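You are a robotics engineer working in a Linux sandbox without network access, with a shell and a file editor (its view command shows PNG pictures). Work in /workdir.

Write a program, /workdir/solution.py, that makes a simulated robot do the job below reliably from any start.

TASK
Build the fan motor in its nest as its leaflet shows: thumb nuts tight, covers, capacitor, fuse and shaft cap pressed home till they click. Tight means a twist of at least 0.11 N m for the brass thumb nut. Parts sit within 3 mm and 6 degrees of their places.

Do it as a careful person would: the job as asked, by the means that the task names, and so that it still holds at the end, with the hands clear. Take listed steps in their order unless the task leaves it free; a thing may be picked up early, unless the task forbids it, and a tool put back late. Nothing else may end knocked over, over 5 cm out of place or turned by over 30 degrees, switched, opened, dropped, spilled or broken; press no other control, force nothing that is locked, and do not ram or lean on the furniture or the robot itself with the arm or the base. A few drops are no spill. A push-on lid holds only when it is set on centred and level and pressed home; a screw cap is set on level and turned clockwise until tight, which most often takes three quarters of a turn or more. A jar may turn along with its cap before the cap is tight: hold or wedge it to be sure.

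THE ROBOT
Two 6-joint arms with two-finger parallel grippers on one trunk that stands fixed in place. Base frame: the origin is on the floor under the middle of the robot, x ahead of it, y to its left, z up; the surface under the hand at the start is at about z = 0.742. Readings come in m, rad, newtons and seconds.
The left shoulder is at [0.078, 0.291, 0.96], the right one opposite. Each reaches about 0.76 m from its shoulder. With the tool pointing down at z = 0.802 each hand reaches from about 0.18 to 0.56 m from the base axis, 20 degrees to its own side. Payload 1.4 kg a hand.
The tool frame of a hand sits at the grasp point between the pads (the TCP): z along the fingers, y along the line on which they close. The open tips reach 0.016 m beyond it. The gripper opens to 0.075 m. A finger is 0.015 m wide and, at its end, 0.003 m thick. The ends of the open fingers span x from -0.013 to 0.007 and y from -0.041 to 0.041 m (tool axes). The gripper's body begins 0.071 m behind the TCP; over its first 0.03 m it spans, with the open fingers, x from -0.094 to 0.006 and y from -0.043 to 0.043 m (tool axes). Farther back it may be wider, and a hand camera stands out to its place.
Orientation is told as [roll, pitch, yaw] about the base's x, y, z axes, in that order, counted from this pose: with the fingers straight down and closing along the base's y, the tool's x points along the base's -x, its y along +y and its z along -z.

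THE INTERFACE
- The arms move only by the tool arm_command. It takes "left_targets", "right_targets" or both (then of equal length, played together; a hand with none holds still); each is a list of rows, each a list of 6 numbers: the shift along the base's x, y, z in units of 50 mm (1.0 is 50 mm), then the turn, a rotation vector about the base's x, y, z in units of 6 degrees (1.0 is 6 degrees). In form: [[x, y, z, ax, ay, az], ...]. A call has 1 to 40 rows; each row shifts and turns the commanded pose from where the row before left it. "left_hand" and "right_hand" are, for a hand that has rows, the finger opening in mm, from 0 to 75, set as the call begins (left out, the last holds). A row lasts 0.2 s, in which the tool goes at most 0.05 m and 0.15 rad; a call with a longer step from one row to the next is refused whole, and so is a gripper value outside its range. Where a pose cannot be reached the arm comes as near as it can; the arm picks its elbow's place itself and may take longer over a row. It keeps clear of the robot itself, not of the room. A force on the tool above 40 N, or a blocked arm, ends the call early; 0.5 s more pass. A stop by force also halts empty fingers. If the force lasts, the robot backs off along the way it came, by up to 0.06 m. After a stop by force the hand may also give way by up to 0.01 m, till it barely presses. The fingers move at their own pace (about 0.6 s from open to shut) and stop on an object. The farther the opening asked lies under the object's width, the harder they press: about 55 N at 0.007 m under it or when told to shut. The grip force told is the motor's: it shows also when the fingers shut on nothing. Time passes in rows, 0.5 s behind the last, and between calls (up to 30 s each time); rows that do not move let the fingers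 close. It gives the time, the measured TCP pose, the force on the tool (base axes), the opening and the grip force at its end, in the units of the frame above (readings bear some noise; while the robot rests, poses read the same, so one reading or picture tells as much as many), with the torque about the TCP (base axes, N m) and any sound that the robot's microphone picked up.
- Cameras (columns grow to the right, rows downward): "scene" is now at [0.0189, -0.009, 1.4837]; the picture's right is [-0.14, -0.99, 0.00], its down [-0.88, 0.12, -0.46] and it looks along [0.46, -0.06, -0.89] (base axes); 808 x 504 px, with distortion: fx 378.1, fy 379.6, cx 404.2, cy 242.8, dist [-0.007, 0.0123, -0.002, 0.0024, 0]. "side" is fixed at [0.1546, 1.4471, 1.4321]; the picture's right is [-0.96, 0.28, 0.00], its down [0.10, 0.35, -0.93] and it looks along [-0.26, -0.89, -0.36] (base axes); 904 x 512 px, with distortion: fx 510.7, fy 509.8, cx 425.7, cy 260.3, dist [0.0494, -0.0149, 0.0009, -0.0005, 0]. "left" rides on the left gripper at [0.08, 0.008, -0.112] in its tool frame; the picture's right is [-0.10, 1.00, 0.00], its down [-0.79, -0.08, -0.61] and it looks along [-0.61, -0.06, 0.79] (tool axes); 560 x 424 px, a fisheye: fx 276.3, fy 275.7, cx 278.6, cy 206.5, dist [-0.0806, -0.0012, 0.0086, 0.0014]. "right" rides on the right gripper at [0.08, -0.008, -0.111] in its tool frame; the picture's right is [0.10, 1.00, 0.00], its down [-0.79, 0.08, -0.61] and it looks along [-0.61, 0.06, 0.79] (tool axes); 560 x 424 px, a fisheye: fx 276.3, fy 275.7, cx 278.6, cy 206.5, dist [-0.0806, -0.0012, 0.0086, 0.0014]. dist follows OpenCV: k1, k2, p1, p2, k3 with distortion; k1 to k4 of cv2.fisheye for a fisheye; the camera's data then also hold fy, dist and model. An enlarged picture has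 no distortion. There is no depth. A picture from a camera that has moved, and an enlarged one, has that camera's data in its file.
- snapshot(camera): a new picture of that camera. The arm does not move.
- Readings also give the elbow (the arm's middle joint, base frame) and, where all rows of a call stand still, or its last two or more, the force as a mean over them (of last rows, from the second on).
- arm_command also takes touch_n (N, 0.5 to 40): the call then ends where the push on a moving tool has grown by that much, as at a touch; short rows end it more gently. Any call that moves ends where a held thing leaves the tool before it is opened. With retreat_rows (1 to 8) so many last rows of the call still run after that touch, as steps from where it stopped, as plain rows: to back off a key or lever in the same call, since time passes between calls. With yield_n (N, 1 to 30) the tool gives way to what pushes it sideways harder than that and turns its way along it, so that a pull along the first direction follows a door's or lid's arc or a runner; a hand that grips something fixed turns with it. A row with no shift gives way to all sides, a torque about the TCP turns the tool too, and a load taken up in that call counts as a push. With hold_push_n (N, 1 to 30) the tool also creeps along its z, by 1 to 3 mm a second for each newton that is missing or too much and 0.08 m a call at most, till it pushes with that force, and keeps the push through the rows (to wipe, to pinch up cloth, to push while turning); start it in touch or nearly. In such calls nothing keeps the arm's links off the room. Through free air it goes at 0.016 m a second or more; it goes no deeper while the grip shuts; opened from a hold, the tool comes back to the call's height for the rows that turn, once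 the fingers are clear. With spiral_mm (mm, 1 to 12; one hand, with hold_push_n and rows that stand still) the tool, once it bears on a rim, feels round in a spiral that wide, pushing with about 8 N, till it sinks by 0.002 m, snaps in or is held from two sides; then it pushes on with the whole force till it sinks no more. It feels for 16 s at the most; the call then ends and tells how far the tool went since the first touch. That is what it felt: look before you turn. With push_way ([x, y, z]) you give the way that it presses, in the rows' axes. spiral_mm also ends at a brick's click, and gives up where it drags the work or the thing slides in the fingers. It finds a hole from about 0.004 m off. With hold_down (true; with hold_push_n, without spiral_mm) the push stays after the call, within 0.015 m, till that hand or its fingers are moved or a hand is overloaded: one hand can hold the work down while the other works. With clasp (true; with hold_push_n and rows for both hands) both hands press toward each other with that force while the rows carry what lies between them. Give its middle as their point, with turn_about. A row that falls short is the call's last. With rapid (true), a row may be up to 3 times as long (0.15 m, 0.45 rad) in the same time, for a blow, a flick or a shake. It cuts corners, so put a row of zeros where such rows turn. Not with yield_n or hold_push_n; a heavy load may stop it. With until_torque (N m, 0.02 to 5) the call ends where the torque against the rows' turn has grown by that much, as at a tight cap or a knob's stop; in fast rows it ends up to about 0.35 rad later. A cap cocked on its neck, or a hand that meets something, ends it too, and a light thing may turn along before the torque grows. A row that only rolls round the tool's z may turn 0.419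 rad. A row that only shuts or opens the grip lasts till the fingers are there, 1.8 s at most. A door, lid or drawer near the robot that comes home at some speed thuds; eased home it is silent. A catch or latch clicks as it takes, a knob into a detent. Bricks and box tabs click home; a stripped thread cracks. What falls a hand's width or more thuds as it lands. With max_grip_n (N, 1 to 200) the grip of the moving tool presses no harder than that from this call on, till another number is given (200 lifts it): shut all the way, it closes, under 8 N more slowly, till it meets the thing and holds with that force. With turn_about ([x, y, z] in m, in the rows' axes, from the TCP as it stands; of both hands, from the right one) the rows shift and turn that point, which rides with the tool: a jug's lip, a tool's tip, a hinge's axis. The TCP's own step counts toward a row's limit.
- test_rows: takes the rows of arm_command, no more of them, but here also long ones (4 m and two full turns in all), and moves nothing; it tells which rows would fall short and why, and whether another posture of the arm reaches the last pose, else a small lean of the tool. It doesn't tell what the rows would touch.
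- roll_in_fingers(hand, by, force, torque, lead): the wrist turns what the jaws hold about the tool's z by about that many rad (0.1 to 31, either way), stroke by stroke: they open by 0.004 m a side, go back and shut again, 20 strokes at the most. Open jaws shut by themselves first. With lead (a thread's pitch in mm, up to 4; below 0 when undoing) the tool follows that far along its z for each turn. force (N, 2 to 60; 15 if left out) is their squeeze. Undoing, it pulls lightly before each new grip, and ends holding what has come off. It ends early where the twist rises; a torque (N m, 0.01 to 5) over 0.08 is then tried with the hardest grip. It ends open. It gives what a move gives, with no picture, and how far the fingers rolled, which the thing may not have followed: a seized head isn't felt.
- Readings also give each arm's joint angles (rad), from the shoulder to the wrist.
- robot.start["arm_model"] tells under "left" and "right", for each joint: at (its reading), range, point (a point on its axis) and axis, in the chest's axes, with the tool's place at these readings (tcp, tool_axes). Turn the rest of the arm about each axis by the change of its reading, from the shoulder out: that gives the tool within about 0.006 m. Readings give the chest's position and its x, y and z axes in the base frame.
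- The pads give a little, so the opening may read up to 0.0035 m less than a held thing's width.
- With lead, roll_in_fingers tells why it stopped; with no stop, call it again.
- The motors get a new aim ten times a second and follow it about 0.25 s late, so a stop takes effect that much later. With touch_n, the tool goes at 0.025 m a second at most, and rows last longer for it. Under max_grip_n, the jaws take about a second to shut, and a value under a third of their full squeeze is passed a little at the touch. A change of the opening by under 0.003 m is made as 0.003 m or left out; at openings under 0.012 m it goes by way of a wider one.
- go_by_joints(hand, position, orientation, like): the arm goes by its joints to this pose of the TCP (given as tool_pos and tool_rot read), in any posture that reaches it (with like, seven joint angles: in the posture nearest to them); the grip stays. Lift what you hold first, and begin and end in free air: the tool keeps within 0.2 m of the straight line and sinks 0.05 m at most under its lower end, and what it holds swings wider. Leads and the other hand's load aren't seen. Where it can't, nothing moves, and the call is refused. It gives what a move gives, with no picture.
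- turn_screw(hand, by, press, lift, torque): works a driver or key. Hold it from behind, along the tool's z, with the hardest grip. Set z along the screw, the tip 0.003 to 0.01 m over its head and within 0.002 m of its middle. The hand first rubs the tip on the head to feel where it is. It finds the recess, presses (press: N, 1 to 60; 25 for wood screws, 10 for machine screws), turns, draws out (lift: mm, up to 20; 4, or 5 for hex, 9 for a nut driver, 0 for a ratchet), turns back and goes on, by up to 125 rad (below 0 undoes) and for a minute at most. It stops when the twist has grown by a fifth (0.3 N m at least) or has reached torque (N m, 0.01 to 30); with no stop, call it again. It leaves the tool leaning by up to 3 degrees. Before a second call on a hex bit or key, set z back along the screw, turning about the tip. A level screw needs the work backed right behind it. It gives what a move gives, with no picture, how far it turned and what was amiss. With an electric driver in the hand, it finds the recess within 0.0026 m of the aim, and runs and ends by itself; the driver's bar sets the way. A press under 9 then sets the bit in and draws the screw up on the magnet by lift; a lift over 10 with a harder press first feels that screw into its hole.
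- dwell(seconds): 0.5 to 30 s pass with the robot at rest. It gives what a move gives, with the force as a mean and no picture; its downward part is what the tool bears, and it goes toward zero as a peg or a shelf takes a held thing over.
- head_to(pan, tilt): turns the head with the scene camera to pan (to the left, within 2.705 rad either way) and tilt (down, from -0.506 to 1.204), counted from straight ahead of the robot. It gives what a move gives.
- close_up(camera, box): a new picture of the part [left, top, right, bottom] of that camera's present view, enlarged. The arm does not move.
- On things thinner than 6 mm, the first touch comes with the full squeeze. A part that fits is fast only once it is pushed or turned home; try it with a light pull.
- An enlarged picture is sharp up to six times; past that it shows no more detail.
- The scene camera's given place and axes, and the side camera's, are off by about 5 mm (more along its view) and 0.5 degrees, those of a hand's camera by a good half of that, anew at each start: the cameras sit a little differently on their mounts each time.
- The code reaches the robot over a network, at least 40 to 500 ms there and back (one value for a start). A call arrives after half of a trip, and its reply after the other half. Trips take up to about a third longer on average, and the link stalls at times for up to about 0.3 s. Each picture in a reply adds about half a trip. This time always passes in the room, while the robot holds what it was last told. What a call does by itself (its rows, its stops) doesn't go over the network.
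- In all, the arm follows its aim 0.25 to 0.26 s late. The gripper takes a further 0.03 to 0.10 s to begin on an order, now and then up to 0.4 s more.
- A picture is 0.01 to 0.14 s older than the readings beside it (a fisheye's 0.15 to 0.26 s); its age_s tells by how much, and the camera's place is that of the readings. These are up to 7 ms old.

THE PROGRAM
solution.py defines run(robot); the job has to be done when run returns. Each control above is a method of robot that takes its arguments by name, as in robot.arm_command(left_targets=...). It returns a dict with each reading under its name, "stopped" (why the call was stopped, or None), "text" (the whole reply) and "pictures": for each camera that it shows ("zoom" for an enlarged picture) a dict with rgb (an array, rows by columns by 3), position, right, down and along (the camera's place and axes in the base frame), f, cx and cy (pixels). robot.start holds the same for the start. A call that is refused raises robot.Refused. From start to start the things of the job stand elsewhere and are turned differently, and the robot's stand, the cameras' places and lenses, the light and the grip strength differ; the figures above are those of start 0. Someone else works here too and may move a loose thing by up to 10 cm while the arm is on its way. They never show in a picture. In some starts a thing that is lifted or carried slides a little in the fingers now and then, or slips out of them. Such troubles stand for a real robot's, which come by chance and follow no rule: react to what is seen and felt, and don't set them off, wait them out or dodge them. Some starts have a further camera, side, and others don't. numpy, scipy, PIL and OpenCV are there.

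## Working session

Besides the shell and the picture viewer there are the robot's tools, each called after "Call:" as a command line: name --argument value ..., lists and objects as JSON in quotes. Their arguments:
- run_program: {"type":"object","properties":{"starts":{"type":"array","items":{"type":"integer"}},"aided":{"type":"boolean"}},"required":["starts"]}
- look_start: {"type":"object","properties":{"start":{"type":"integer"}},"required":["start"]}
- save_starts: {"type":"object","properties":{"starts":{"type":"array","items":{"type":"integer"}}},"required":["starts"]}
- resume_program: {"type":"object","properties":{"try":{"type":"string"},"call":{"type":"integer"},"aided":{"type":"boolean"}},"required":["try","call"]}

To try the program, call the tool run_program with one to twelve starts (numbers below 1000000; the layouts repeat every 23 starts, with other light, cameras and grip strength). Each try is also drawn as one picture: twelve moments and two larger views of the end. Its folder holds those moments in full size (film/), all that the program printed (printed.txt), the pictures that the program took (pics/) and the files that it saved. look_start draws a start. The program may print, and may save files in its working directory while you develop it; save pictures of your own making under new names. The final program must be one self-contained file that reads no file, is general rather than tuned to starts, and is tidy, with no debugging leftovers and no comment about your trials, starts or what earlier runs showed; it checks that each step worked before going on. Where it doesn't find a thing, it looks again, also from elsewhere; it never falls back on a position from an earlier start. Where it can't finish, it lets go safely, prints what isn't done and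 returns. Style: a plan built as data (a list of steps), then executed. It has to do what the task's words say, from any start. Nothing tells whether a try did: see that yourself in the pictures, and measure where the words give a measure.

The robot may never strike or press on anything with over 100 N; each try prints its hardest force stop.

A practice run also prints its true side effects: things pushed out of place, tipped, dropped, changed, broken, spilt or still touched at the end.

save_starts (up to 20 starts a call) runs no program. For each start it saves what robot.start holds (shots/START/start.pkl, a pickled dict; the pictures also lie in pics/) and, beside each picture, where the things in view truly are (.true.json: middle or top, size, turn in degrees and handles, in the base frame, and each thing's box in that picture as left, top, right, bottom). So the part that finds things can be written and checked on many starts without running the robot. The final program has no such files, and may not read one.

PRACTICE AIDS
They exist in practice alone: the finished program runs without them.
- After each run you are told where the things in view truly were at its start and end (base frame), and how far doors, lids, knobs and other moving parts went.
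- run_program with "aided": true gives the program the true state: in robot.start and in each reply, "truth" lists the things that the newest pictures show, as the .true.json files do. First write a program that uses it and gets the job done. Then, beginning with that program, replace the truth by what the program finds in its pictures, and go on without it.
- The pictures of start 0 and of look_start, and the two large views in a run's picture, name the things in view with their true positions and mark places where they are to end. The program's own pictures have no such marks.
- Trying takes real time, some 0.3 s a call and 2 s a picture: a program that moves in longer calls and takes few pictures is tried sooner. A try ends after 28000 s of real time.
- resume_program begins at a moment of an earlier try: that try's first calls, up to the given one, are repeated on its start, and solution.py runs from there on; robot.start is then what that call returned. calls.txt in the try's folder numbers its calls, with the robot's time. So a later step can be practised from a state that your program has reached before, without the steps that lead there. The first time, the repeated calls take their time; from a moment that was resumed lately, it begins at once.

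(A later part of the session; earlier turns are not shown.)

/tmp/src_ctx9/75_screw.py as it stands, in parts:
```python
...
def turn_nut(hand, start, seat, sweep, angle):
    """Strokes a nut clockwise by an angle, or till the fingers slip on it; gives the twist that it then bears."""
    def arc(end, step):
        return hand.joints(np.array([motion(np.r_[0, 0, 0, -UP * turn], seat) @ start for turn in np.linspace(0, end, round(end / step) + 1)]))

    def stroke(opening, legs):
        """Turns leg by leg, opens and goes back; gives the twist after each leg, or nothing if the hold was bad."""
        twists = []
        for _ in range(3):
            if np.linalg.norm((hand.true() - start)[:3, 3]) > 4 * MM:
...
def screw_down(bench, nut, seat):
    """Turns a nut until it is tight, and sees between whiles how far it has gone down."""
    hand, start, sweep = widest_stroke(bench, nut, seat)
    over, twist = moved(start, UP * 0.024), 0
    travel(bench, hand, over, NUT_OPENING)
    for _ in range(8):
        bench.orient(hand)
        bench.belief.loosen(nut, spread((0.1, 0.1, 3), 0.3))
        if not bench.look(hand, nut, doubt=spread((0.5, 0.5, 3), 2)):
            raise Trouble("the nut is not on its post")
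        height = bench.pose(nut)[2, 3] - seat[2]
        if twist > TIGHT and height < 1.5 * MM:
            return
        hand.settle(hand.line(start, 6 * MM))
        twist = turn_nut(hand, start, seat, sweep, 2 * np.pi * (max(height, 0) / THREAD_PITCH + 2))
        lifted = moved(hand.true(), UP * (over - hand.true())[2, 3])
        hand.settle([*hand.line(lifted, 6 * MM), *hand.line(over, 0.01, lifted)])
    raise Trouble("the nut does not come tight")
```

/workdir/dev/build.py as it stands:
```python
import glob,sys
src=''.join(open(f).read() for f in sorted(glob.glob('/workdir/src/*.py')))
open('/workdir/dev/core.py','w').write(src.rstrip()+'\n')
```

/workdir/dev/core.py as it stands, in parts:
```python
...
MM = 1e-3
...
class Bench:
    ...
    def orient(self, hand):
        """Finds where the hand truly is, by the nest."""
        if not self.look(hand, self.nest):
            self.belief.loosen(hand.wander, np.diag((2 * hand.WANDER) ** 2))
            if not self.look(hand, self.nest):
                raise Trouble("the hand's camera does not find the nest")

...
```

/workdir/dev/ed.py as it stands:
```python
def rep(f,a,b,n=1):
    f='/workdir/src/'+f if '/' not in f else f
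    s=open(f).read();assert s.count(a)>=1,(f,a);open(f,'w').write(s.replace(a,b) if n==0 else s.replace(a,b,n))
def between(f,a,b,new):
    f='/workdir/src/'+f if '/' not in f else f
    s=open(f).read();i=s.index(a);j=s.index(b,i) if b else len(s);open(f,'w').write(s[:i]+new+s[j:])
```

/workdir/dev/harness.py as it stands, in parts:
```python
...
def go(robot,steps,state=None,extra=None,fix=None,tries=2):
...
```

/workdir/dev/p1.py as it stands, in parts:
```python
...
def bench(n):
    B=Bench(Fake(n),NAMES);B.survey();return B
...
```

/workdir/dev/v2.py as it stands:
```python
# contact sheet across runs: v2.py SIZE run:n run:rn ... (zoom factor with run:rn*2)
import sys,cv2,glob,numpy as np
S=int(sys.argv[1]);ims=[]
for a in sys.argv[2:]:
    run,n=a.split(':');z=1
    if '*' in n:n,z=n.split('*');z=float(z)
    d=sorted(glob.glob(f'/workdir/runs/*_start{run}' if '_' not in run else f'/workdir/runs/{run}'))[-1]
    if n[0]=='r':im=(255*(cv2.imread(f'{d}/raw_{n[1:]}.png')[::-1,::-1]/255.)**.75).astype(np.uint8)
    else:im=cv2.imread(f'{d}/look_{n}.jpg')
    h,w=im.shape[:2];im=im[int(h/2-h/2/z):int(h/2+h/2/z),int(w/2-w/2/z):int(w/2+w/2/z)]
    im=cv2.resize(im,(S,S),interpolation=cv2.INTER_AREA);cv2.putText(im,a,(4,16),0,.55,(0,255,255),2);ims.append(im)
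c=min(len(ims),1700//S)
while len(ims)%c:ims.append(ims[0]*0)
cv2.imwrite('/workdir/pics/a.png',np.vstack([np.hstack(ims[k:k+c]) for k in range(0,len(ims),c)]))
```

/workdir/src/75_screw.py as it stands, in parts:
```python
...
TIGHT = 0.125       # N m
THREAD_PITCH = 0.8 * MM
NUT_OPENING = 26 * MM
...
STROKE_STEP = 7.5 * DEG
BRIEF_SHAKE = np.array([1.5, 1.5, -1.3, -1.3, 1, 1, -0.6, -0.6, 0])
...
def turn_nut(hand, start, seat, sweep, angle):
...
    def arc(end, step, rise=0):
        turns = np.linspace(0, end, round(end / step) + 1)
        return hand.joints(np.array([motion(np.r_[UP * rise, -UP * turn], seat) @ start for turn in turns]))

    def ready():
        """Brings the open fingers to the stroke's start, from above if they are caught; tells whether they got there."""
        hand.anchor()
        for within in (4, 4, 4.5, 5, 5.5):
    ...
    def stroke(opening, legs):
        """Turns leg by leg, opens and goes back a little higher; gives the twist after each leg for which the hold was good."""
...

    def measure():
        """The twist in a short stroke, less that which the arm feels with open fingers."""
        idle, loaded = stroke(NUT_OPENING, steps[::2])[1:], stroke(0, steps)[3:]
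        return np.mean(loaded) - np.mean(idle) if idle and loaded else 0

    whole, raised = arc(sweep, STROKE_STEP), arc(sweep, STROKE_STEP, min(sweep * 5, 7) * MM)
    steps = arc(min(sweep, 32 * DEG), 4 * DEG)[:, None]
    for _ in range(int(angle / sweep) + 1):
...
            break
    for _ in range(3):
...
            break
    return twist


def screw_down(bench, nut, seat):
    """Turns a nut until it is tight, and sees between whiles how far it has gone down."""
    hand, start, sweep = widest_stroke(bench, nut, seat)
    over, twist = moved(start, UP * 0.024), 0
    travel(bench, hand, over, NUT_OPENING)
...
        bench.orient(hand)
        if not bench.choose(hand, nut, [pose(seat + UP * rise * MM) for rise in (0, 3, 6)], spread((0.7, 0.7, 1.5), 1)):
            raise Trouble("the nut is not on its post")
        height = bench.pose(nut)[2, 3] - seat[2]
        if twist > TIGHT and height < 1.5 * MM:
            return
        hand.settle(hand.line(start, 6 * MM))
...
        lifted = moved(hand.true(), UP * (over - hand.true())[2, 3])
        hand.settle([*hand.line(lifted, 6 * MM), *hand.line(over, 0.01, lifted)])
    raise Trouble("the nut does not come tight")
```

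Call:
resume_program --try "047_start173" --call 1231 --aided true

```text
start 173: the program ran to its end; ended at 2969 s after 114 calls; force stops 0; side effects: none; picture: runs/050_start173/film.png
truly, at the start (base frame, m): stator middle [0.446, 0.083, 0.763], turned 127.0 degrees; rotor middle [0.76, -0.158, 0.809], turned 172.0 degrees; front motor shield middle [0.636, -0.243, 0.756], turned -61.0 degrees; bronze bush middle [0.259, -0.015, 0.752], turned 141.0 degrees; felt ring middle [0.411, -0.194, 0.75], turned 9.0 degrees; red spacer middle [0.52, -0.308, 0.748], turned 19.0 degrees; bronze bush middle [0.59, 0.044, 0.752], turned -90.0 degrees; felt ring middle [0.38, 0.02, 0.75], turned 107.0 degrees; red spacer middle [0.48, -0.229, 0.748], turned -151.0 degrees; brass thumb nut middle [0.551, 0.076, 0.749], turned 86.0 degrees; brass thumb nut middle [0.787, -0.155, 0.749], turned -166.0 degrees; brass thumb nut middle [0.632, -0.007, 0.749], turned -35.0 degrees; brass thumb nut middle [0.528, -0.186, 0.749], turned -69.0 degrees; black bearing cover middle [0.473, -0.144, 0.754], turned -1.0 degrees; blue bearing cover middle [0.614, -0.357, 0.754], turned 28.0 degrees; black capacitor middle [0.383, -0.122, 0.751], turned 19.0 degrees
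truly, at the end (base frame, m): stator middle [0.546, -0.067, 0.801], turned 135.0 degrees; rotor middle [0.547, -0.066, 0.824], turned -157.0 degrees; front motor shield middle [0.547, -0.067, 0.824], turned -45.0 degrees; bronze bush middle [0.259, -0.015, 0.752], turned 141.0 degrees; felt ring middle [0.38, 0.02, 0.75], turned 107.0 degrees; brass thumb nut middle [0.502, -0.066, 0.838], turned 178.0 degrees; brass thumb nut middle [0.787, -0.155, 0.749], turned -166.0 degrees; brass thumb nut middle [0.591, -0.067, 0.836], turned -23.0 degrees; brass thumb nut middle [0.547, -0.022, 0.836], turned -116.0 degrees; black bearing cover middle [0.547, -0.066, 0.768], turned -29.0 degrees; blue bearing cover middle [0.614, -0.357, 0.754], turned 28.0 degrees; black capacitor middle [0.593, -0.113, 0.77], turned -45.0 degrees; white thermal fuse middle [0.5, -0.019, 0.767], turned 134.0 degrees; yellow shaft cap middle [0.459, -0.257, 0.75], turned -46.0 degrees; rear motor frame middle [0.547, -0.066, 0.796], turned -45.0 degrees; drilled block middle [0.709, -0.118, 0.764], turned 133.0 degrees
q [[-0.93, 0.96, -0.49, 0.58, 0.93, -1.05], [-0.72, 0.6, 0.3, -0.41, -0.0, 0.03], [-0.52, 0.99, -0.54, 0.64, -0.91, 1.14]]
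light g17 [0 0 0 t0 y0 n4/41] 0.02 [0 0 0 t0 y0 n4/11] 0.06 [0 0 0 t0 y0 n4/-17] 0.10 [0 0 0 t0 y0 n4/-49] 0.06
   back [0 0 0 t0 y0 n4/-47]
light g15 [0 0 0 t0 y0 n4/-77] 0.05 [0 0 0 t0 y0 n4/-107] 0.06 [0 0 0 t0 y0 n4/-130] 0.09 [0 0 0 t0 y0 n4/-162] 0.06
   back [0 0 0 t0 y0 n4/-157]
ldown g2 [0 0 0 t0 y0 n4/-180] 0.03 [0 0 0 t0 y0 n4/152] 0.06 [0 0 0 t0 y0 n4/149] 0.03 [0 0 0 t0 y0 n4/149] -0.01
   back [0 0 0 t0 y0 n4/153]
ldown g15 [0 0 0 t0 y0 n4/123] 0.05 [0 0 0 t0 y0 n4/92] 0.01 [0 0 1 t0 y0 n4/74] 0.06 [0 0 0 t0 y0 n4/43] 0.08
   back [0 0 0 t0 y0 n4/48]
down g59 [0 0 0 t0 y0 n4/17] 0.04 [0 0 0 t0 y0 n4/-13] 0.03 [-1 1 2 t2 y0 n5/-43] 0.00 [-1 1 2 t2 y0 n5/-75] 0.06
   back [3 2 2 t3 y0 n7/-72]
down g59 [1 0 0 t0 y0 n3/-105] 0.02 [1 0 0 t0 y0 n3/-135] 0.04 [1 0 1 t0 y0 n3/-164] 0.10 [1 0 0 t0 y0 n3/163] 0.11
   back [1 0 0 t0 y0 n3/165]
full g59 [1 0 0 t0 y0 n3/134] 0.04 [1 0 0 t0 y0 n3/105] 0.05 [0 1 2 t1 y0 n4/75] 0.04 [1 0 0 t0 y0 n3/44] 0.01
   back [1 0 0 t0 y0 n3/50]
full g59 [1 0 0 t0 y0 n3/19] 0.03 [1 0 0 t0 y0 n3/-11] 0.02 [-1 1 2 t1 y0 n4/-41] 0.03 [1 0 0 t0 y0 n3/-73] 0.04
   back [1 0 0 t0 y0 n3/-69]
full g59 [1 0 0 t0 y0 n2/-100] 0.06 [1 0 0 t0 y0 n3/-130] 0.05 [-1 1 3 t2 y0 n4/-159] 0.05 [0 0 1 t0 y0 n2/169] -0.01
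   back [1 0 0 t0 y0 n2/178]
done 1345 calls
```

```bash
cd /workdir
cd dev; python - <<'E'
from ed import *
rep('75_screw.py','NUT_OPENING = 26 * MM\n','NUT_OPENING = 26 * MM\nLIGHT_HOLD = 14.8 * MM      # a harder grip would rock the motor in a long stroke\n')
rep('75_screw.py','"""Strokes a nut clockwise by an angle, or till the fingers slip on it; gives the twist that it then bears."""','"""Runs a nut down by an angle with a light hold, tightens it with the hardest, and gives the twist that it then bears."""')
between('75_screw.py','    for _ in range(int(angle / sweep) + 1):','\n\ndef screw_down','''    for _ in range(int(angle / sweep) + 1):
        if not stroke(LIGHT_HOLD, [whole]):
            break
    for _ in range(3):
        if not TIGHT / 3 < (twist := measure()) < TIGHT:
            break
    return twist
''')
rep('75_screw.py','THREAD_PITCH + 2))','THREAD_PITCH + 0.6))')
rep('75_screw.py','''    for _ in range(8):
        bench.orient(hand)''','''    for _ in range(10):
        bench.orient(hand)''')
E
cd ..; python dev/build.py; cat > solution.py <<'E'
import sys;sys.path.insert(0,'/workdir/dev')
from harness import *
def run(robot):
    go(robot,range(25,37),('047_start173',1231),tries=4)
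E
sed -n 28,100p src/75_screw.py
```

```text
                if fit[run[0]] and len(run) > 4 and merit > best[0]:
                    best = merit, hand, tools[run[0]], (len(run) - 1) * STROKE_STEP / 2
    if best[1] is None:
        raise Trouble("no hand can turn the nut")
    return best[1:]


def turn_nut(hand, start, seat, sweep, angle):
    """Runs a nut down by an angle with a light hold, tightens it with the hardest, and gives the twist that it then bears."""
    def arc(end, step, rise=0):
        turns = np.linspace(0, end, round(end / step) + 1)
        return hand.joints(np.array([motion(np.r_[UP * rise, -UP * turn], seat) @ start for turn in turns]))

    def ready():
        """Brings the open fingers to the stroke's start, from above if they are caught; tells whether they got there."""
        hand.anchor()
        for within in (4, 4, 4.5, 5, 5.5):
            if np.linalg.norm((hand.true() - start)[:3, 3]) < within * MM:
                return True
            if hand.pressed():
                hand.glide(moved(hand.true(), UP * 12 * MM), moved(start, UP * 12 * MM))
            hand.settle(hand.line(start, 6 * MM))
        return False

    def stroke(opening, legs):
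        """Turns leg by leg, opens and goes back a little higher; gives the twist after each leg for which the hold was good."""
        twists = []
        if ready():
            for leg in legs:
                if hand.move(leg, opening) or abs(hand.width - max(opening, 17 * MM)) > 2 * MM:
                    break
                twists.append(hand.wrench[5])
            back = raised[np.abs(whole - hand.q).sum(1).argmin()::-1]
            hand.settle([*[hand.aim - hand.bias(hand.aim)] * len(legs[:3]), *back, whole[0]], NUT_OPENING, BRIEF_SHAKE)
        return twists

    def measure():
        """The twist in a short stroke, less that which the arm feels with open fingers."""
        idle, loaded = stroke(NUT_OPENING, steps[::2])[1:], stroke(0, steps)[3:]
        return np.mean(loaded) - np.mean(idle) if idle and loaded else 0

    whole, raised = arc(sweep, STROKE_STEP), arc(sweep, STROKE_STEP, min(sweep * 5, 7) * MM)
    steps = arc(min(sweep, 32 * DEG), 4 * DEG)[:, None]
    for _ in range(int(angle / sweep) + 1):
        if not stroke(LIGHT_HOLD, [whole]):
            break
    for _ in range(3):
        if not TIGHT / 3 < (twist := measure()) < TIGHT:
            break
    return twist


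def screw_down(bench, nut, seat):
    """Turns a nut until it is tight, and sees between whiles how far it has gone down."""
    hand, start, sweep = widest_stroke(bench, nut, seat)
    over, twist = moved(start, UP * 0.024), 0
    travel(bench, hand, over, NUT_OPENING)
    for _ in range(10):
        bench.orient(hand)
        if not bench.choose(hand, nut, [pose(seat + UP * rise * MM) for rise in (0, 3, 6)], spread((0.7, 0.7, 1.5), 1)):
            raise Trouble("the nut is not on its post")
        height = bench.pose(nut)[2, 3] - seat[2]
        if twist > TIGHT and height < 1.5 * MM:
            return
        hand.settle(hand.line(start, 6 * MM))
        twist = turn_nut(hand, start, seat, sweep, 2 * np.pi * (max(height, 0) / THREAD_PITCH + 0.6))
        lifted = moved(hand.true(), UP * (over - hand.true())[2, 3])
        hand.settle([*hand.line(lifted, 6 * MM), *hand.line(over, 0.01, lifted)])
    raise Trouble("the nut does not come tight")
```

Call:
resume_program --try "047_start173" --call 1231

```text
start 173: the program ran to its end; ended at 3440 s after 245 calls; force stops 0; side effects: mo block was pushed out of place; picture: runs/051_start173/film.png
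truly, at the start (base frame, m): stator middle [0.446, 0.083, 0.763], turned 127.0 degrees; rotor middle [0.76, -0.158, 0.809], turned 172.0 degrees; front motor shield middle [0.636, -0.243, 0.756], turned -61.0 degrees; bronze bush middle [0.259, -0.015, 0.752], turned 141.0 degrees; felt ring middle [0.411, -0.194, 0.75], turned 9.0 degrees; red spacer middle [0.52, -0.308, 0.748], turned 19.0 degrees; bronze bush middle [0.59, 0.044, 0.752], turned -90.0 degrees; felt ring middle [0.38, 0.02, 0.75], turned 107.0 degrees; red spacer middle [0.48, -0.229, 0.748], turned -151.0 degrees; brass thumb nut middle [0.551, 0.076, 0.749], turned 86.0 degrees; brass thumb nut middle [0.787, -0.155, 0.749], turned -166.0 degrees; brass thumb nut middle [0.632, -0.007, 0.749], turned -35.0 degrees; brass thumb nut middle [0.528, -0.186, 0.749], turned -69.0 degrees; black bearing cover middle [0.473, -0.144, 0.754], turned -1.0 degrees; blue bearing cover middle [0.614, -0.357, 0.754], turned 28.0 degrees; black capacitor middle [0.383, -0.122, 0.751], turned 19.0 degrees
truly, at the end (base frame, m): stator middle [0.546, -0.067, 0.801], turned 135.0 degrees; rotor middle [0.547, -0.066, 0.824], turned -157.0 degrees; front motor shield middle [0.546, -0.067, 0.824], turned -45.0 degrees; bronze bush middle [0.259, -0.015, 0.752], turned 141.0 degrees; felt ring middle [0.38, 0.02, 0.75], turned 107.0 degrees; brass thumb nut middle [0.502, -0.066, 0.836], turned 30.0 degrees; brass thumb nut middle [0.789, -0.155, 0.749], turned -163.0 degrees; brass thumb nut middle [0.591, -0.066, 0.836], turned -23.0 degrees; brass thumb nut middle [0.547, -0.022, 0.836], turned -115.0 degrees; black bearing cover middle [0.547, -0.066, 0.768], turned -28.0 degrees; blue bearing cover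 middle [0.614, -0.357, 0.754], turned 28.0 degrees; black capacitor middle [0.593, -0.113, 0.77], turned -45.0 degrees; white thermal fuse middle [0.5, -0.02, 0.767], turned 134.0 degrees; yellow shaft cap middle [0.459, -0.257, 0.75], turned -46.0 degrees; door middle [0.404, 0.829, 0.999], turned to 0.0 degrees (shut 0.0, open 100.0)
truly, parts that move: door turns from 0 (shut) to 100 (open) degrees: 0 at the start, 0 to 0 on the way, 0 at the end
GAVE UP at 26 set the nut in call 1476
done 1476 calls
```

```bash
cd /workdir; grep -v "stroke\|ready" runs/051_start173/log.txt | cut -c1-190 | sed 's/^\([0-9]*\) [0-9]*s */\1 /' | head -150
```

```text
1231 ==== STEP 25 screw the thumb nut tight
1233 l travel.settle 32 tcp [492.2 -65.6 872.1] F [ 0.4  0.4 -0.5] w26.4 g0 
1234 see nest ok sup 0.77 n611 d [-7.5 -0.3 -0.8] [ 0.4  0.4 -0.1] 
1235 see nut ok sup 0.77 n221 d [ 0.3 -0.2  2.3] [-0.1  0.4  0. ] at [-31.2 -31.5  92. ] tilt [0.2 0.3] yaw 45.2
1236 l screw_down.settle 20 tcp [492.  -66.1 846.1] F [-0.1 -1.  -0.8] w26.4 g0 
1358 TWIST 0.238 sweep 124 lean 56 asked 7.1 turns
1359 l screw_down.settle 20 tcp [491.6 -65.2 868.7] F [-0.1 -0.2 -0.4] w25.7 g0 
1360 see nest ok sup 0.77 n612 d [-6.7 -0.8 -0.2] [ 0.3  0.3 -0.1] 
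1361 see nut ok sup 0.77 n220 d [ 0.7  0.1 -2.6] [-0.2  0.2  0. ] at [-31.4 -31.5  87.4] tilt [0.  0.3] yaw 45.2
1361 ==== STEP 26 set the nut in
1363 l travel.settle 30 tcp [514.  205.6 836.4] F [ 1.  -0.9 -0.2] w25.7 g0 
1365 l travel.park 21 tcp [ 115.3  510.  1008.6] F [-0.3  0.8 -0.1] w25.7 g0 
1367 r travel.settle 37 tcp [ 445.  -129.6  841.7] F [ 0.8 -0.1  0.3] w27.6 g0 
1370 r travel.settle 26 tcp [ 597.7 -165.9  832.8] F [-2.1 -0.1 -1.1] w27.6 g0 
1371 PLAN nut None
1371 PLAN nut None
1371 PLAN nut None
1371 PLAN stand right pitch 52>52 final True cost 5.1 open 66 goal at [ -41.7 -137.6    0. ] tilt [-0. -0.] yaw 80.8
1373 r travel.settle 24 tcp [ 667.2 -132.1  853.2] F [-0.6 -0.5 -0.8] w66.7 g0 
1374 see stand ok sup 0.80 n321 d [ 2.8  2.  -0.5] [ 0.3 -0.5  0.1] at [151.1  80.   -0.1] tilt [-0.1 -0.4] yaw 80.8
1375 r approach.settle 16 tcp [ 669.3 -129.4  852.6] F [ 0.4 -0.4 -0.6] w66.7 g0 
1376 see stand ok sup 0.79 n326 d [ 0.1  0.1 -0.1] [ 0.1 -0.1 -0. ] at [151.1  80.   -0.1] tilt [-0.1 -0.4] yaw 80.8
1377 r descend.glide 17 tcp [ 702.6 -117.   807.9] F [-0.7 -0.3  0.4] w66.7 g0 
1378 see stand ok sup 0.72 n500 d [0.5 2.3 2.3] [-0.1  0.2  0.2] at [150.9  81.   -0.1] tilt [-0.1 -0.3] yaw 80.9
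1379 r descend.glide 4 tcp [ 703.3 -115.2  802.5] F [-1.  -0.8  1.1] w66.7 g0 
1380 r home_in.nudge 2 tcp [ 701.8 -115.7  795.4] F [-0.4 -0.1 -0.2] w66.7 g0 
1381 r home_in.nudge 2 tcp [ 702.6 -116.1  797.4] F [-0.1  0.3 -1. ] w66.7 g0 
1382 r descend.glide 5 tcp [ 703.3 -116.7  786.4] F [0.1 0.4 0.4] w66.7 g0 
1383 r home_in.nudge 2 tcp [ 702.6 -115.7  784.5] F [-2.7 -0.7  0.4] w66.7 g0 
1384 r take.grip 2 tcp [ 704.4 -115.4  785.2] F [-1.1 -0.4  0.8] w50.8 g59 
1385 r take.settle 20 at [150.9  80.8  36.7] tilt [-0.1 -0.4] yaw 80.9 F [-1.6 -0.3 -0.4] w50.8 g59 
1386 see stand ok sup 0.66 n428 d [0.5 0.  1.4] [-0.1 -0.1  0. ] at [151.3  81.2  38.1] tilt [-0.3 -0.4] yaw 80.9
1388 r travel.settle 34 at [ -42.7 -138.3   22.2] tilt [-0.2  0.5] yaw 80.4 F [-0.4  0.  -0.3] w50.8 g59 
1389 see stand ok sup 0.70 n539 d [ 0.3  0.1 -0.2] [-0.1  0.2 -0. ] at [ -42.6 -138.    22. ] tilt [-0.1  0.7] yaw 80.4
1390 r set_aside.rub 23 at [ -42.6 -138.7   -2.3] tilt [0.3 0.2] yaw 80.9 F [-0.9  0.  -0.8] w50.8 g59 
1391 r set_aside.let_go 2 tcp [ 411.9 -133.1  781.8] F [-0.4  0.  -1.2] w50.8 g59 
1392 r let_go.grip 2 tcp [ 412.  -133.2  781.8] F [-0.4  0.5 -0.7] w66.7 g0 
1393 r withdraw.glide 10 tcp [ 413.5 -133.5  818.1] F [ 0.1 -0.7 -0.8] w66.7 g0 
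1393 PLAN nut None
1393 PLAN nut None
1393 PLAN nut None
1393 PLAN nut None
1393 PLAN nut right pitch 45>45 final True cost 16.2 open 26 goal at [-154.9 -138.    -0.9] tilt [-0.1  0.2] yaw 105.2
1395 r travel.settle 32 tcp [ 736.3 -163.7  822. ] F [0.1 0.7 0.5] w26.7 g0 
1396 see nut ok sup 0.84 n129 d [2.5 1.9 1.5] [-0.1 -0.2  0.1] at [231.7 109.4  -0.9] tilt [0.1 0.2] yaw 45.2
1397 r approach.settle 16 tcp [ 738.9 -161.5  823.7] F [0.4 0.1 0. ] w26.7 g0 
1398 see nut ok sup 0.84 n129 d [ 1.  -1.5  0.4] [-0.1 -0.1 -0.1] at [232.2 109.4  -0.9] tilt [0.1 0.3] yaw 45.2
1399 r descend.glide 15 tcp [ 753.7 -142.9  785.3] F [-3.4  0.   0.3] w26.7 g0 
1400 see nut ok sup 0.77 n191 d [ 0.7 -1.5  3.1] [-0.  -0.2 -0.1] at [232.4 108.9  -0.9] tilt [0.1 0.3] yaw 45.2
1401 r descend.glide 4 tcp [ 757.5 -145.9  779.2] F [-3.3  0.   1.5] w26.7 g0 
1402 r descend.glide 6 tcp [ 769.6 -151.1  773. ] F [-2.8 -0.2  2. ] w26.7 g0 
1403 r home_in.nudge 2 tcp [ 772.4 -150.6  773.5] F [-3.1  0.   2.1] w26.7 g0 
1404 r home_in.nudge 2 tcp [ 772.5 -150.6  772.9] F [-0.8 -0.4  2.8] w26.4 g0 
1405 r home_in.nudge 2 tcp [ 771.5 -150.9  772.6] F [ 0.2 -0.3  2. ] w26.4 g0 
1406 r withdraw.glide 10 tcp [ 748.3 -138.6  794.1] F [ 2.9  0.9 -1.2] w26.7 g0 
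1406 PRINT Trouble: the fingers do not get down to the nut
1407 r clear_hands.park 32 tcp [  97.3 -519.5  994.2] F [ 1.3 -0.1 -0.6] w26.7 g0 
1411 SURVEY lost []
1411 PLAN nut None
1411 PLAN nut None
1411 PLAN nut None
1411 PLAN nut None
1411 PLAN nut right pitch 47>47 final True cost 16.8 open 26 goal at [-119.4 -159.1   -0.9] tilt [-0.3  0.2] yaw 115.2
1414 r travel.settle 45 tcp [ 736.2 -148.9  863. ] F [-1.4  0.2  0.1] w26.7 g0 
1415 see nut ok sup 0.85 n94 d [ 3.  -2.4  2.4] [ 0.1 -0.6 -0.2] at [233.1 108.7  -0.9] tilt [-0.   0.2] yaw 45.2
1416 r approach.settle 16 tcp [ 733.8 -152.2  855.5] F [-0.3 -0.6 -0.4] w26.7 g0 
1417 see nut ok sup 0.83 n96 d [0.2 1.7 0.2] [ 0.1 -0.1  0.1] at [233.  108.8  -0.9] tilt [-0.   0.2] yaw 45.2
1418 r approach.settle 16 tcp [ 739.1 -149.5  867.9] F [ 1.   0.2 -0.3] w26.7 g0 
1419 see nut ok sup 0.83 n87 d [ 0.4 -0.6  0.2] [-0.  -0.1 -0. ] at [233.1 108.8  -0.9] tilt [-0.   0.2] yaw 45.2
1420 r approach.settle 16 tcp [ 735.8 -149.3  861.5] F [-1.8 -0.2  0.1] w26.7 g0 
1421 r descend.glide 24 tcp [ 755.1 -168.1  783.9] F [-2.8 -0.7  1.2] w26.7 g0 
1422 see nut ok sup 0.76 n191 d [0.9 2.2 1.6] [ 0.2 -0.2  0.2] at [232.9 109.2  -0.9] tilt [-0.   0.1] yaw 45.3
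1423 r descend.glide 5 tcp [ 759.  -161.8  776.7] F [-2.6  0.1  0.2] w26.7 g0 
1424 r home_in.nudge 2 tcp [ 761.2 -163.2  777.8] F [-2.  -0.2  1.3] w26.7 g0 
1425 r home_in.nudge 2 tcp [ 760.9 -161.8  775.8] F [-3.3 -0.9  0.7] w26.7 g0 
1426 r home_in.nudge 2 tcp [ 758.9 -163.5  774.2] F [ 2.6  1.3 -1.1] w26.7 g0 
1427 r descend.glide 5 tcp [ 770.9 -152.3  773.1] F [ 0.1 -0.5  1.4] w26.7 g0 
1428 r home_in.nudge 2 tcp [ 770.7 -153.   772.1] F [-3.9 -0.1  2. ] w26.7 g0 
1429 r home_in.nudge 2 tcp [ 770.4 -153.4  771.6] F [-3.8 -0.4  3.7] w26.7 g0 
1430 r withdraw.glide 10 tcp [ 749.6 -171.1  792.4] F [ 3.5  1.5 -2.1] w26.7 g0 
1430 PRINT Trouble: the fingers do not get down to the nut
1431 r clear_hands.park 35 tcp [  95.4 -517.6  995.5] F [ 0.1 -1.4  0.4] w26.7 g0 
1435 SURVEY lost []
1435 PLAN nut None
1435 PLAN nut None
1435 PLAN nut None
1435 PLAN nut None
1435 PLAN nut right pitch 47>47 final True cost 17.1 open 26 goal at [  29.1 -165.6   -0.9] tilt [-0.   0.1] yaw 55.3
1438 r travel.settle 46 tcp [ 741.4 -173.1  820. ] F [ 1.4  0.1 -0.4] w26.7 g0 
1439 see nut ok sup 0.80 n128 d [0.5 2.3 1.7] [-0.  -0.2  0.1] at [232.6 109.4  -0.9] tilt [-0.   0.1] yaw 45.2
1440 r approach.settle 16 tcp [ 743.  -172.5  822.5] F [ 1.   0.3 -0.2] w26.7 g0 
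1441 see nut ok sup 0.81 n128 d [ 0.6 -1.9 -0.1] [-0.1 -0.  -0.1] at [232.7 109.3  -0.9] tilt [-0.1  0.1] yaw 45.3
1442 r descend.glide 15 tcp [ 753.1 -149.6  783.2] F [-3.4  0.1  0.7] w26.7 g0 
1443 see nut ok sup 0.77 n193 d [ 0.5 -0.7  2.2] [-0.1 -0.1 -0.1] at [232.8 109.2  -0.9] tilt [-0.1  0.2] yaw 45.2
1444 r descend.glide 4 tcp [ 757.9 -150.6  778.7] F [-3.7  0.3  1.5] w26.7 g0 
1445 r home_in.nudge 2 tcp [ 757.4 -152.6  775.7] F [-5.3 -1.3  0.7] w26.7 g0 
1446 r descend.glide 5 tcp [ 770.3 -154.5  772.9] F [-3.  -0.6  1.1] w26.7 g0 
1447 r home_in.nudge 2 tcp [ 770.8 -155.9  771.8] F [-2.4 -0.2  4.3] w26.7 g0 
1448 r home_in.nudge 2 tcp [ 771.  -155.4  771.9] F [-6.9 -0.4  3.9] w26.7 g0 
1449 r withdraw.glide 10 tcp [ 746.2 -147.   792.7] F [ 2.   0.  -0.6] w26.7 g0 
1449 PRINT Trouble: the fingers do not get down to the nut
1450 r clear_hands.park 32 tcp [  98.4 -519.3  994.3] F [ 0.2 -0.3  0.6] w26.7 g0 
1454 SURVEY lost []
1454 PLAN nut None
1454 PLAN nut None
1454 PLAN nut None
1454 PLAN nut None
1454 PLAN nut right pitch 47>47 final True cost 17.9 open 26 goal at [-119.4 -159.1   -0.9] tilt [-0.2  0. ] yaw 115.2
1457 r travel.settle 46 tcp [ 734.4 -152.3  821. ] F [0.4 0.  0. ] w26.7 g0 
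1458 see nut ok sup 0.82 n128 d [0.9 0.1 1.8] [ 0.  -0.2 -0. ] at [232.8 109.1  -0.9] tilt [-0.1  0.2] yaw 45.2
1459 r approach.settle 16 tcp [ 737.  -153.6  822.7] F [ 1.4 -0.3  0.2] w26.7 g0 
1460 see nut ok sup 0.83 n127 d [-0.1  0.7 -0. ] [0.1 0.  0. ] at [232.8 109.2  -0.9] tilt [-0.   0.2] yaw 45.2
1461 r descend.glide 16 tcp [ 754.3 -133.6  784.1] F [-3.3 -0.7  1.1] w26.7 g0 
1462 see nut ok sup 0.77 n185 d [-0.1 -0.9  4.5] [ 0.  -0.2 -0.2] at [232.7 108.9  -0.9] tilt [-0.   0.2] yaw 45.2
1463 r descend.glide 4 tcp [ 759.8 -138.4  779.1] F [-3.5 -0.2  0.9] w26.7 g0 
1464 r home_in.nudge 2 tcp [ 761.7 -139.6  781. ] F [-1.4  0.   1.4] w26.7 g0 
1465 r home_in.nudge 2 tcp [ 759.9 -138.5  777. ] F [-0.3 -0.3  0.4] w26.7 g0 
1466 r descend.glide 6 tcp [ 766.  -146.3  771.2] F [-3.8 -0.6  2.4] w26.7 g0 
1467 r home_in.nudge 2 tcp [ 770.3 -146.5  771.1] F [-7.  -0.6  3.5] w26.7 g0 
1468 r take.grip 7 tcp [ 770.9 -146.8  768.7] F [-1.2 -0.1  1.7] w10.5 g12 
1469 r take.let_go 2 tcp [ 771.8 -145.8  772.1] F [-1.4  0.4  0.2] w10.5 g12 
1470 r let_go.grip 2 tcp [ 772.5 -146.   774.5] F [-2.4 -0.2 -0.5] w18.6 g0 
1471 r withdraw.glide 10 tcp [ 752.9 -127.7  795.3] F [ 3.   0.  -0.5] w18.6 g0 
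1471 PRINT Trouble: the fingers did not close on the nut
1472 r clear_hands.park 33 tcp [  96.2 -518.4  995.3] F [ 0.8 -1.  -0.1] w18.6 g0 
1476 SURVEY lost []
```

```bash
cd /workdir; cat src/60_planner.py
```

```text
# ---------------------------------------------------------------- choosing grasps

SNUG = 0.7 * MM
AMPLE = np.array([0, 0, 0, 8 * MM])
ROOMS = (8, AMPLE), (24, AMPLE), (24, AMPLE / 3)


@dataclass
class Grasps:
    """Tool poses in a thing's frame. Those of one family hold it alike, by its symmetry."""
    tools: np.ndarray
    family: np.ndarray
    width: np.ndarray
    cost: np.ndarray
    rough: bool = False     # whether the hand may be rolled, and come nearer to its limits
    taken: bool = False     # whether the thing is in the fingers already


@functools.lru_cache(None)
def grasps_of(kind):
    rows = []
    holds = [(hold, 0) for hold in kind.holds] + [(122, 2), (122, 4)] * (kind is KINDS["rotor"])
    for step, lean, (rank, (hold, short)) in itertools.product(range(24), range(-33, 34), enumerate(holds)):
        if kind.jaws[0] != kind.jaws[1] and step % 6 or short and not 19 < lean < 25:
            continue
        turn = spin(1, -lean * 4 * DEG) @ DOWN
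        tips = (FINGERTIPS - PAD) @ turn.T
        beyond = max(0, (tips[:, 0] * np.sign(lean)).max() - kind.bulk.half[step // 6 % 2] + 2.5 * MM) + short * MM
        place = np.array([-np.sign(lean) * beyond, 0, hold * MM - tips[:, 2].min()]) - turn @ PAD
        family = (step % (24 // kind.turns if kind.turns else 1) * 67 + lean + 33) * len(holds) + rank
        rows.append((pose(turn=spin(2, step * 15 * DEG)) @ pose(place, turn), family,
                     kind.jaws[1 - step // 6 % 2] * MM, 0.4 * rank + 1.5 * short))
    if kind.lies:
        lying, first_free = kind.resting(np.zeros(3), 0, LYING), max(row[1] for row in rows) + 1
        for k, (yaw, lean) in enumerate(itertools.product((90, 270), range(-42, 55, 8))):
            tool, width = reaching_down(kind, lying, yaw, lean, 0)
            rows.append((tool, first_free + k, width, 0.5))
    return Grasps(*(np.array(column) for column in zip(*rows)))


def reaching_down(kind, T, yaw, lean, roll):
    """A tool pose in a resting thing's frame that has its bulk between the fingertips, and the width there."""
    turn = spin(2, yaw * DEG) @ spin(1, -lean * DEG) @ DOWN @ spin(2, roll * DEG)
    width = np.ptp(carry(T, kind.bulk.corners) @ turn[:, 1])
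    middle = carry(T, kind.bulk.middle)
    floor = middle[2] + 7 * MM if kind is KINDS["rotor"] else TABLE_Z + 2.5 * MM
    rise = floor - ((FINGERTIPS - PAD) @ turn[2]).min() + abs(turn[2, 1]) * (width / 2 + 5 * MM) - middle[2]
    slope = unit(UP - turn[:, 1] * turn[2, 1])
    return inverse(T) @ pose(middle + slope * rise / slope[2] - turn @ PAD, turn), width


@functools.lru_cache(None)
def rough_grasps(kind, attitude):
    """Grasps from any side, also askew, that are good enough to shift a small thing."""
    T, rows = kind.resting(np.zeros(3), 0, attitude), []
    rolls = (0, 8, -8, 16, -16, 25, -25, 35, -35, 46, -46, 58, -58)
    for yaw, lean, roll, short in (*itertools.product(range(0, 360, 15), range(-42, 63, 4), rolls, [0]),
                                   *itertools.product(range(0, 360, 6), range(46, 67, 2), rolls, [4])):
        tool, width = reaching_down(kind, T, yaw, lean, roll)
        askew = abs(np.sin(2 * yaw * DEG)) * (attitude == LYING)
        rows.append((tool @ pose(-UP * short * MM), len(rows), width, 12 * abs((T @ tool)[2, 1]) + 2 * askew + 0.6 * short))
    return Grasps(*(np.array(column) for column in zip(*rows)), rough=True)


class Station:
    """A resting pose of a thing, and for one hand the cost of each grasp there.

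    The costs are first those of reach and posture; room for the hand is checked only when asked.
    """

    def __init__(self, hand, kind, T, grasps, rise, spare, obstacles, cost=0.0):
        self.hand, self.kind, self.pose, self.grasps = hand, kind, T, grasps
        self.rise, self.spare, self.obstacles = rise, spare, obstacles
        tools = T @ grasps.tools
        rolls = grasps.rough or kind is KINDS["rotor"] and abs(T[2, 2]) < 0.7
        flattest = 0.05 if grasps.rough or kind is KINDS["rotor"] else -0.15
        self.index = np.nonzero((tools[:, 2, 2] < flattest) & (tools[:, 2, 0] < 0.72 + 0.1 * grasps.rough)
                                & (np.abs(tools[:, 2, 1]) < 0.2 + rolls))[0]
        self.tools = tools[self.index]
        lean = np.arccos(np.clip(-self.tools[:, 2, :3] @ spin(1, 12 * DEG)[:, 2], -1, 1))
        lowest = (self.tools[:, 2, :3] @ np.vstack([s.corners for s in gripper(0.02)]).T).min(1) + self.tools[:, 2, 3]
        ends = np.array([self.tools, pose(UP * rise) @ self.tools])
        joints = hand.joints(ends)
        self.cost = ((cost + grasps.cost)[self.index] + (lean / (35 * DEG)) ** 2 + 0.1 * (joints[0, :, 4:] ** 2).sum(1)
                     + 2 * np.clip(1 - hand.slack(joints).min(0) / 0.35, 0, 1) ** 2)
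        self.cost[~hand.reaches(ends, 0.03 if grasps.rough else 0.06).all(0) | (lowest < TABLE_Z)] = np.inf
        self.checked = np.zeros(len(self.index), bool)
        self.tally()

    def tally(self):
        self.best = np.full(self.grasps.family.max() + 1, np.inf)
        np.minimum.at(self.best, self.grasps.family[self.index], self.cost)

    def shun(self, tools):
        """Adds to the cost of the grasps that are much like some tool poses."""
        for tool in tools:
            self.cost += 3 * (np.linalg.norm((self.tools - tool) * [1, 1, 1, 15], axis=(1, 2)) < 0.25)
        self.tally()
        return self

    def choice(self, family):
        return np.argmin(np.where(self.grasps.family[self.index] == family, self.cost, np.inf))

    def opening(self, k):
        return min(0.075, self.grasps.width[self.index[k]] + self.spare)

    def check(self, k, least=SNUG):
        """Adds the cost of a tight spot to a grasp; tells whether that had been done before."""
        if self.checked[k]:
            return True
        own = carry(self.pose, self.kind.skin[:0 if self.grasps.taken else None])
        obstacles = np.r_[self.obstacles, np.c_[own, np.zeros(len(own))]]
        gap = 0.01
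        for rise in (0, self.rise):
            if gap > least:
                gap = min(gap, clearance(gripper(self.opening(k)), moved(self.tools[k], way_out(self.tools[k]) * rise), obstacles, 0.006))
        self.cost[k] += np.inf if gap <= least else (3 * max(0, 1 - gap / 0.004) ** 2
                                                     + 3 * (1 - clearance(HAND_BODY, self.tools[k], obstacles, 0.015) / 0.015) ** 2
                                                     + 6 * (clearance([VIEW_CONE], self.tools[k], obstacles[obstacles[:, 3] > 0], 0) < 0))
        self.checked[k] = True
        self.tally()
        return False


@dataclass
class Carry:
    """One hand takes a thing by a grasp and sets it down, in the end with the tool at `tool`."""
    hand: Hand
    grasp: np.ndarray
    width: float
    opening: float
    goal: np.ndarray
    tool: np.ndarray
    final: bool
    cost: float
    rough: bool = False


def cheapest_carry(starts, goals, stops=(), most=1):
    """The first carry of the cheapest way from a start to a goal, in up to `most` carries by way of stops.

    Starts, goals and stops are lists of places, each a list of one Station for each hand.
    """
    places = [*starts, *stops, *goals]
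    is_stop = np.array([0] * len(starts) + [1] * len(stops) + [0] * len(goals), bool)
    table = np.array([np.concatenate([station.best for station in place]) for place in places])
    families = len(places[0][0].best)
    while True:
        reached = np.r_[np.zeros(len(starts)), np.full(len(places) - len(starts), np.inf)]
        trail, ends = [], []
        for _ in range(most):
            taken = reached[:, None] + table
            source = taken.argmin(0)
            set_down = taken.min(0) + table + 2.5
            trail.append((source, set_down.argmin(1)))
            ends.append(set_down.min(1)[-len(goals):])
            reached = np.where(is_stop, set_down.min(1), np.inf)
        count, goal = np.unravel_index(np.argmin(ends), np.shape(ends))
        cost = ends[count][goal]
        if not np.isfinite(cost):
            return None
        place, settled = len(places) - len(goals) + goal, True
        for source, column in trail[count::-1]:
            hand, family = divmod(column[place], families)
            pair = []
            for index in (place, source[column[place]]):
                station = places[index][hand]
                pair.append((station, station.choice(family)))
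                settled &= station.check(pair[-1][1])
                table[index, hand * families:(hand + 1) * families] = station.best
            place = index
        if settled:
            (to, j), (start, i) = pair
            return Carry(start.hand, start.grasps.tools[start.index[i]], start.grasps.width[start.index[i]],
                         start.opening(i), to.pose, to.tools[j], count == 0, cost)


def easiest(stations, least=SNUG):
    """The station and the number of the cheapest grasp for which there is room, or None."""
    while stations:
        best = min(stations, key=lambda station: station.best.min())
        if not np.isfinite(best.best.min()):
            break
        k = best.cost.argmin()
        if best.check(k, least):
            return best, k
    return None


def stations_at(bench, thing, obstacles, T, rise, spare, cost=0.0, rough=False):
    grasps = rough_grasps(thing.kind, thing.kind.attitude(T)) if rough else grasps_of(thing.kind)
    return [Station(hand, thing.kind, T, grasps, rise, spare, obstacles, cost) for hand in bench.hands]


def starts_of(bench, thing, obstacles, rough=False):
    """The places for taking a thing from where it is, with the fingers wide open or less so."""
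    kind, T = thing.kind, bench.pose(thing)
    if kind.reversible and T[2, 2] < 0:
        T = bench.belief.values[thing] = T @ pose(UP * kind.height, spin(0, np.pi))
    if abs(T[2, 2]) < 0.7:
        roll = np.arctan2(-T[2, 1], -T[2, 0])
        period = 2 * np.pi / (kind.turns or 360)
        T = bench.belief.values[thing] = T @ pose(turn=spin(2, roll - wrap(roll, period)))
    return [[station.shun(thing.missed) for station in stations_at(bench, thing, obstacles, T, 0.035, spare, cost, rough)]
            for spare, cost in ((14 * MM, 0), (8 * MM, 1))]


def ends_of(bench, thing, obstacles, goals):
    """The places for letting a thing go at its goals. Of one that was lying, the camera should see more than an end."""
    blind = 5 * thing.kind.lies * (np.abs(grasps_of(thing.kind).tools[:, 2, :3] @ SIGHT) > np.cos(20 * DEG))
    return [stations_at(bench, thing, obstacles, goal, rise, 7 * MM, cost + blind) for goal, rise, cost in goals]


def stops_of(bench, thing, obstacles, avoid=()):
    """Yields sets of places for setting a thing down on the mat: a few with ample room first, then more and tighter ones."""
    for count, keep in ROOMS:
        kept = obstacles + keep
        if rests := resting_places(bench, thing, bench.pose(thing)[2, 2] < 0.7, avoid, count):
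            yield [stations_at(bench, thing, kept, T, 0.035, 14 * MM) for T in rests]


def first(plans):
    return next(filter(None, plans), None)


def free_spots(bench, thing, count, avoid):
    """Roomy places on the mat, well apart and off some points, to set a thing down."""
    others = np.r_[bench.obstacles([thing])[::3, :3], np.reshape(avoid, (-1, 3)), np.reshape(bench.shunned, (-1, 3))]
    spots, room = bench.free[:, :3], bench.free[:, 3]
    room = np.minimum(room, cKDTree(others[:, :2]).query(spots[:, :2])[0])
    merit = np.minimum(room, 0.07) - 0.15 * np.abs(bench.reach(spots) - 0.38)
    away = np.linalg.norm(spots - bench.pose(bench.nest)[:3, 3], axis=1)
    merit[(room < thing.kind.radius * 0.8 + 0.015) | (away > 0.36)] = -np.inf
    chosen = []
    while len(chosen) < count and np.isfinite(merit.max()):
        chosen.append(spots[merit.argmax()])
        merit[np.linalg.norm(spots - chosen[-1], axis=1) < (0.07 if count <= 8 else 0.04)] = -np.inf
    return chosen


def resting_places(bench, thing, lying, avoid=(), count=8):
    """Poses on the mat in which a thing can be set down; lying ones too if asked."""
    kind, places = thing.kind, []
    for spot in free_spots(bench, thing, count, avoid):
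        if kind is not KINDS["rotor"]:
            yaws = np.arange(0, 2 * np.pi / kind.turns, 15 * DEG) if kind.turns > 1 else [heading(bench.pose(thing)[:3, 0])]
            places += [kind.resting(spot, yaw, STANDING) for yaw in yaws]
        if lying:
            places += [kind.resting(spot, yaw, LYING) for yaw in np.arange(0, 2 * np.pi, 20 * DEG)]
    return places


def plan_carry(bench, thing, goals):
    """How to begin bringing a thing to one of its goals: poses, each with the way down to it and a cost."""
    obstacles = bench.obstacles([thing])
    starts = starts_of(bench, thing, obstacles)
    ends = ends_of(bench, thing, obstacles, goals)
    if not (easiest(sum(starts, [])) and easiest(sum(ends, []))):
        return None
    direct = cheapest_carry(starts, ends)
    if direct and direct.cost < 6:
        return direct
    return first(cheapest_carry(starts, ends, stops, 4) for stops in stops_of(bench, thing, obstacles)) or direct


def plan_aside(bench, thing, avoid=()):
    """How to bring a thing to a roomy place on the mat."""
    obstacles = bench.obstacles([thing])
    starts = starts_of(bench, thing, obstacles)
    return easiest(sum(starts, [])) and first(cheapest_carry(starts, stops) for stops in stops_of(bench, thing, obstacles, avoid))


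def plan_rough(bench, thing, avoid, most):
    """How to bring a small thing to a roomy place on the mat by a grasp from any side."""
    obstacles, T = bench.obstacles([thing]), bench.pose(thing)
    found = thing.kind.radius < 0.03 and easiest(sum(starts_of(bench, thing, obstacles, True), []))
    if found and found[0].cost[found[1]] < most:
        start, i = found
        grasp, width = start.grasps.tools[start.index[i]], start.grasps.width[start.index[i]]
        middle, only = carry(T, thing.kind.middle), Grasps(grasp[None], np.zeros(1, int), np.full(1, width), np.zeros(1), True)
        for count, keep in ROOMS:
            kept = obstacles + keep
            rests = [motion(np.r_[(spot - middle)[:2], 0, UP * yaw], middle) @ start.pose
                     for spot in free_spots(bench, thing, 2 * count, avoid) for yaw in np.radians(np.arange(-120, 121, 10))]
            if found := easiest([Station(start.hand, thing.kind, rest, only, 0.035, 8 * MM, kept, 30 * bench.reach(rest[:3, 3]))
                                 for rest in rests]):
                return Carry(start.hand, grasp, width, start.opening(i), found[0].pose, found[0].tools[0], True, start.cost[i], True)
    return None


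def hindrances(bench, thing, places, movable):
    """Those of some things that keep the hand from a thing's places, and points where the hand wants to be."""
    hemmed, alone = (easiest(sum(places(bench.obstacles(but)), [])) for but in ([thing], [thing, *movable]))
    if not alone or hemmed and hemmed[0].cost[hemmed[1]] < alone[0].cost[alone[1]] + 3:
        return [], ()
    station, k = alone
    solids, tool = gripper(station.opening(k)), station.tools[k]
    return ([one for one in movable if any(clearance(solids, moved(tool, UP * rise), bench.cloud(one), 0.01) <= SNUG for rise in (0, station.rise))],
            np.vstack([carry(tool, solid.corners) for solid in solids]))


def grounded(thing, tool, held):
    """A tool pose, raised or lowered till the thing that it holds is on the table, or else the hand nearly."""
    hand = np.vstack([solid.corners for solid in gripper(thing.holder.width)])
    return moved(tool, UP * (TABLE_Z - min(carry(tool @ held, thing.kind.corners)[:, 2].min(), carry(tool, hand)[:, 2].min() - MM / 2)))


def plan_held(bench, thing, goals=()):
    """Where a thing can go as it now sits in the fingers: to one of its goals, or else onto the mat."""
    hand, kind, obstacles = thing.holder, thing.kind, bench.obstacles()
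    count = kind.turns or 24
    tools = np.array([pose(turn=spin(2, 2 * np.pi * k / count)) for k in range(count)]) @ inverse(bench.belief[thing])
    grasps = Grasps(tools, np.zeros(count, int), np.full(count, hand.width + MM), np.zeros(count), True, True)
    mat = ((rest, 0.035, 3.0 * (rest[2, 2] < 0.7)) for rest in resting_places(bench, thing, True))
    anyhow = ((grounded(thing, pose(spot, spin(2, heading(spot - hand.base)) @ spin(1, -pitch) @ DOWN), bench.belief[thing])
               @ bench.belief[thing], 0.035, 0) for spot in free_spots(bench, thing, 12, ()) for pitch in (0, 0.35, 0.7))
    for places, final in ((goals, True), (mat, False), (anyhow, False)):
        kept = obstacles + AMPLE * (not final)
        if found := easiest([Station(hand, kind, T, grasps, rise, 6 * MM, kept, cost) for T, rise, cost in places], -1.5 * MM):
            station, k = found
            return Carry(hand, tools[0], grasps.width[0], station.opening(k), station.tools[k] @ bench.belief[thing],
                         station.tools[k], final, station.cost[k])
    raise Trouble(f"there is no place to put the {thing.name}")
```

```bash
cd /workdir; python dev/v2.py 420 051_start173:1398 051_start173:1400 051_start173:1422 051_start173:1462; ls runs/051_start173 | grep -v "look_\|raw_\|^v_"
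```

```text
anchor.txt
calls.txt
core_used.py
film
film.png
log.txt
mem.txt
nudge.txt
over_1411.png
over_1435.png
over_1454.png
over_1476.png
pics
printed.txt
solution.py
state_s25_1231.pkl
state_s26_1361.pkl
state_s27_1476.pkl
survey_1411.jpg
survey_1435.jpg
survey_1454.jpg
survey_1476.jpg
```

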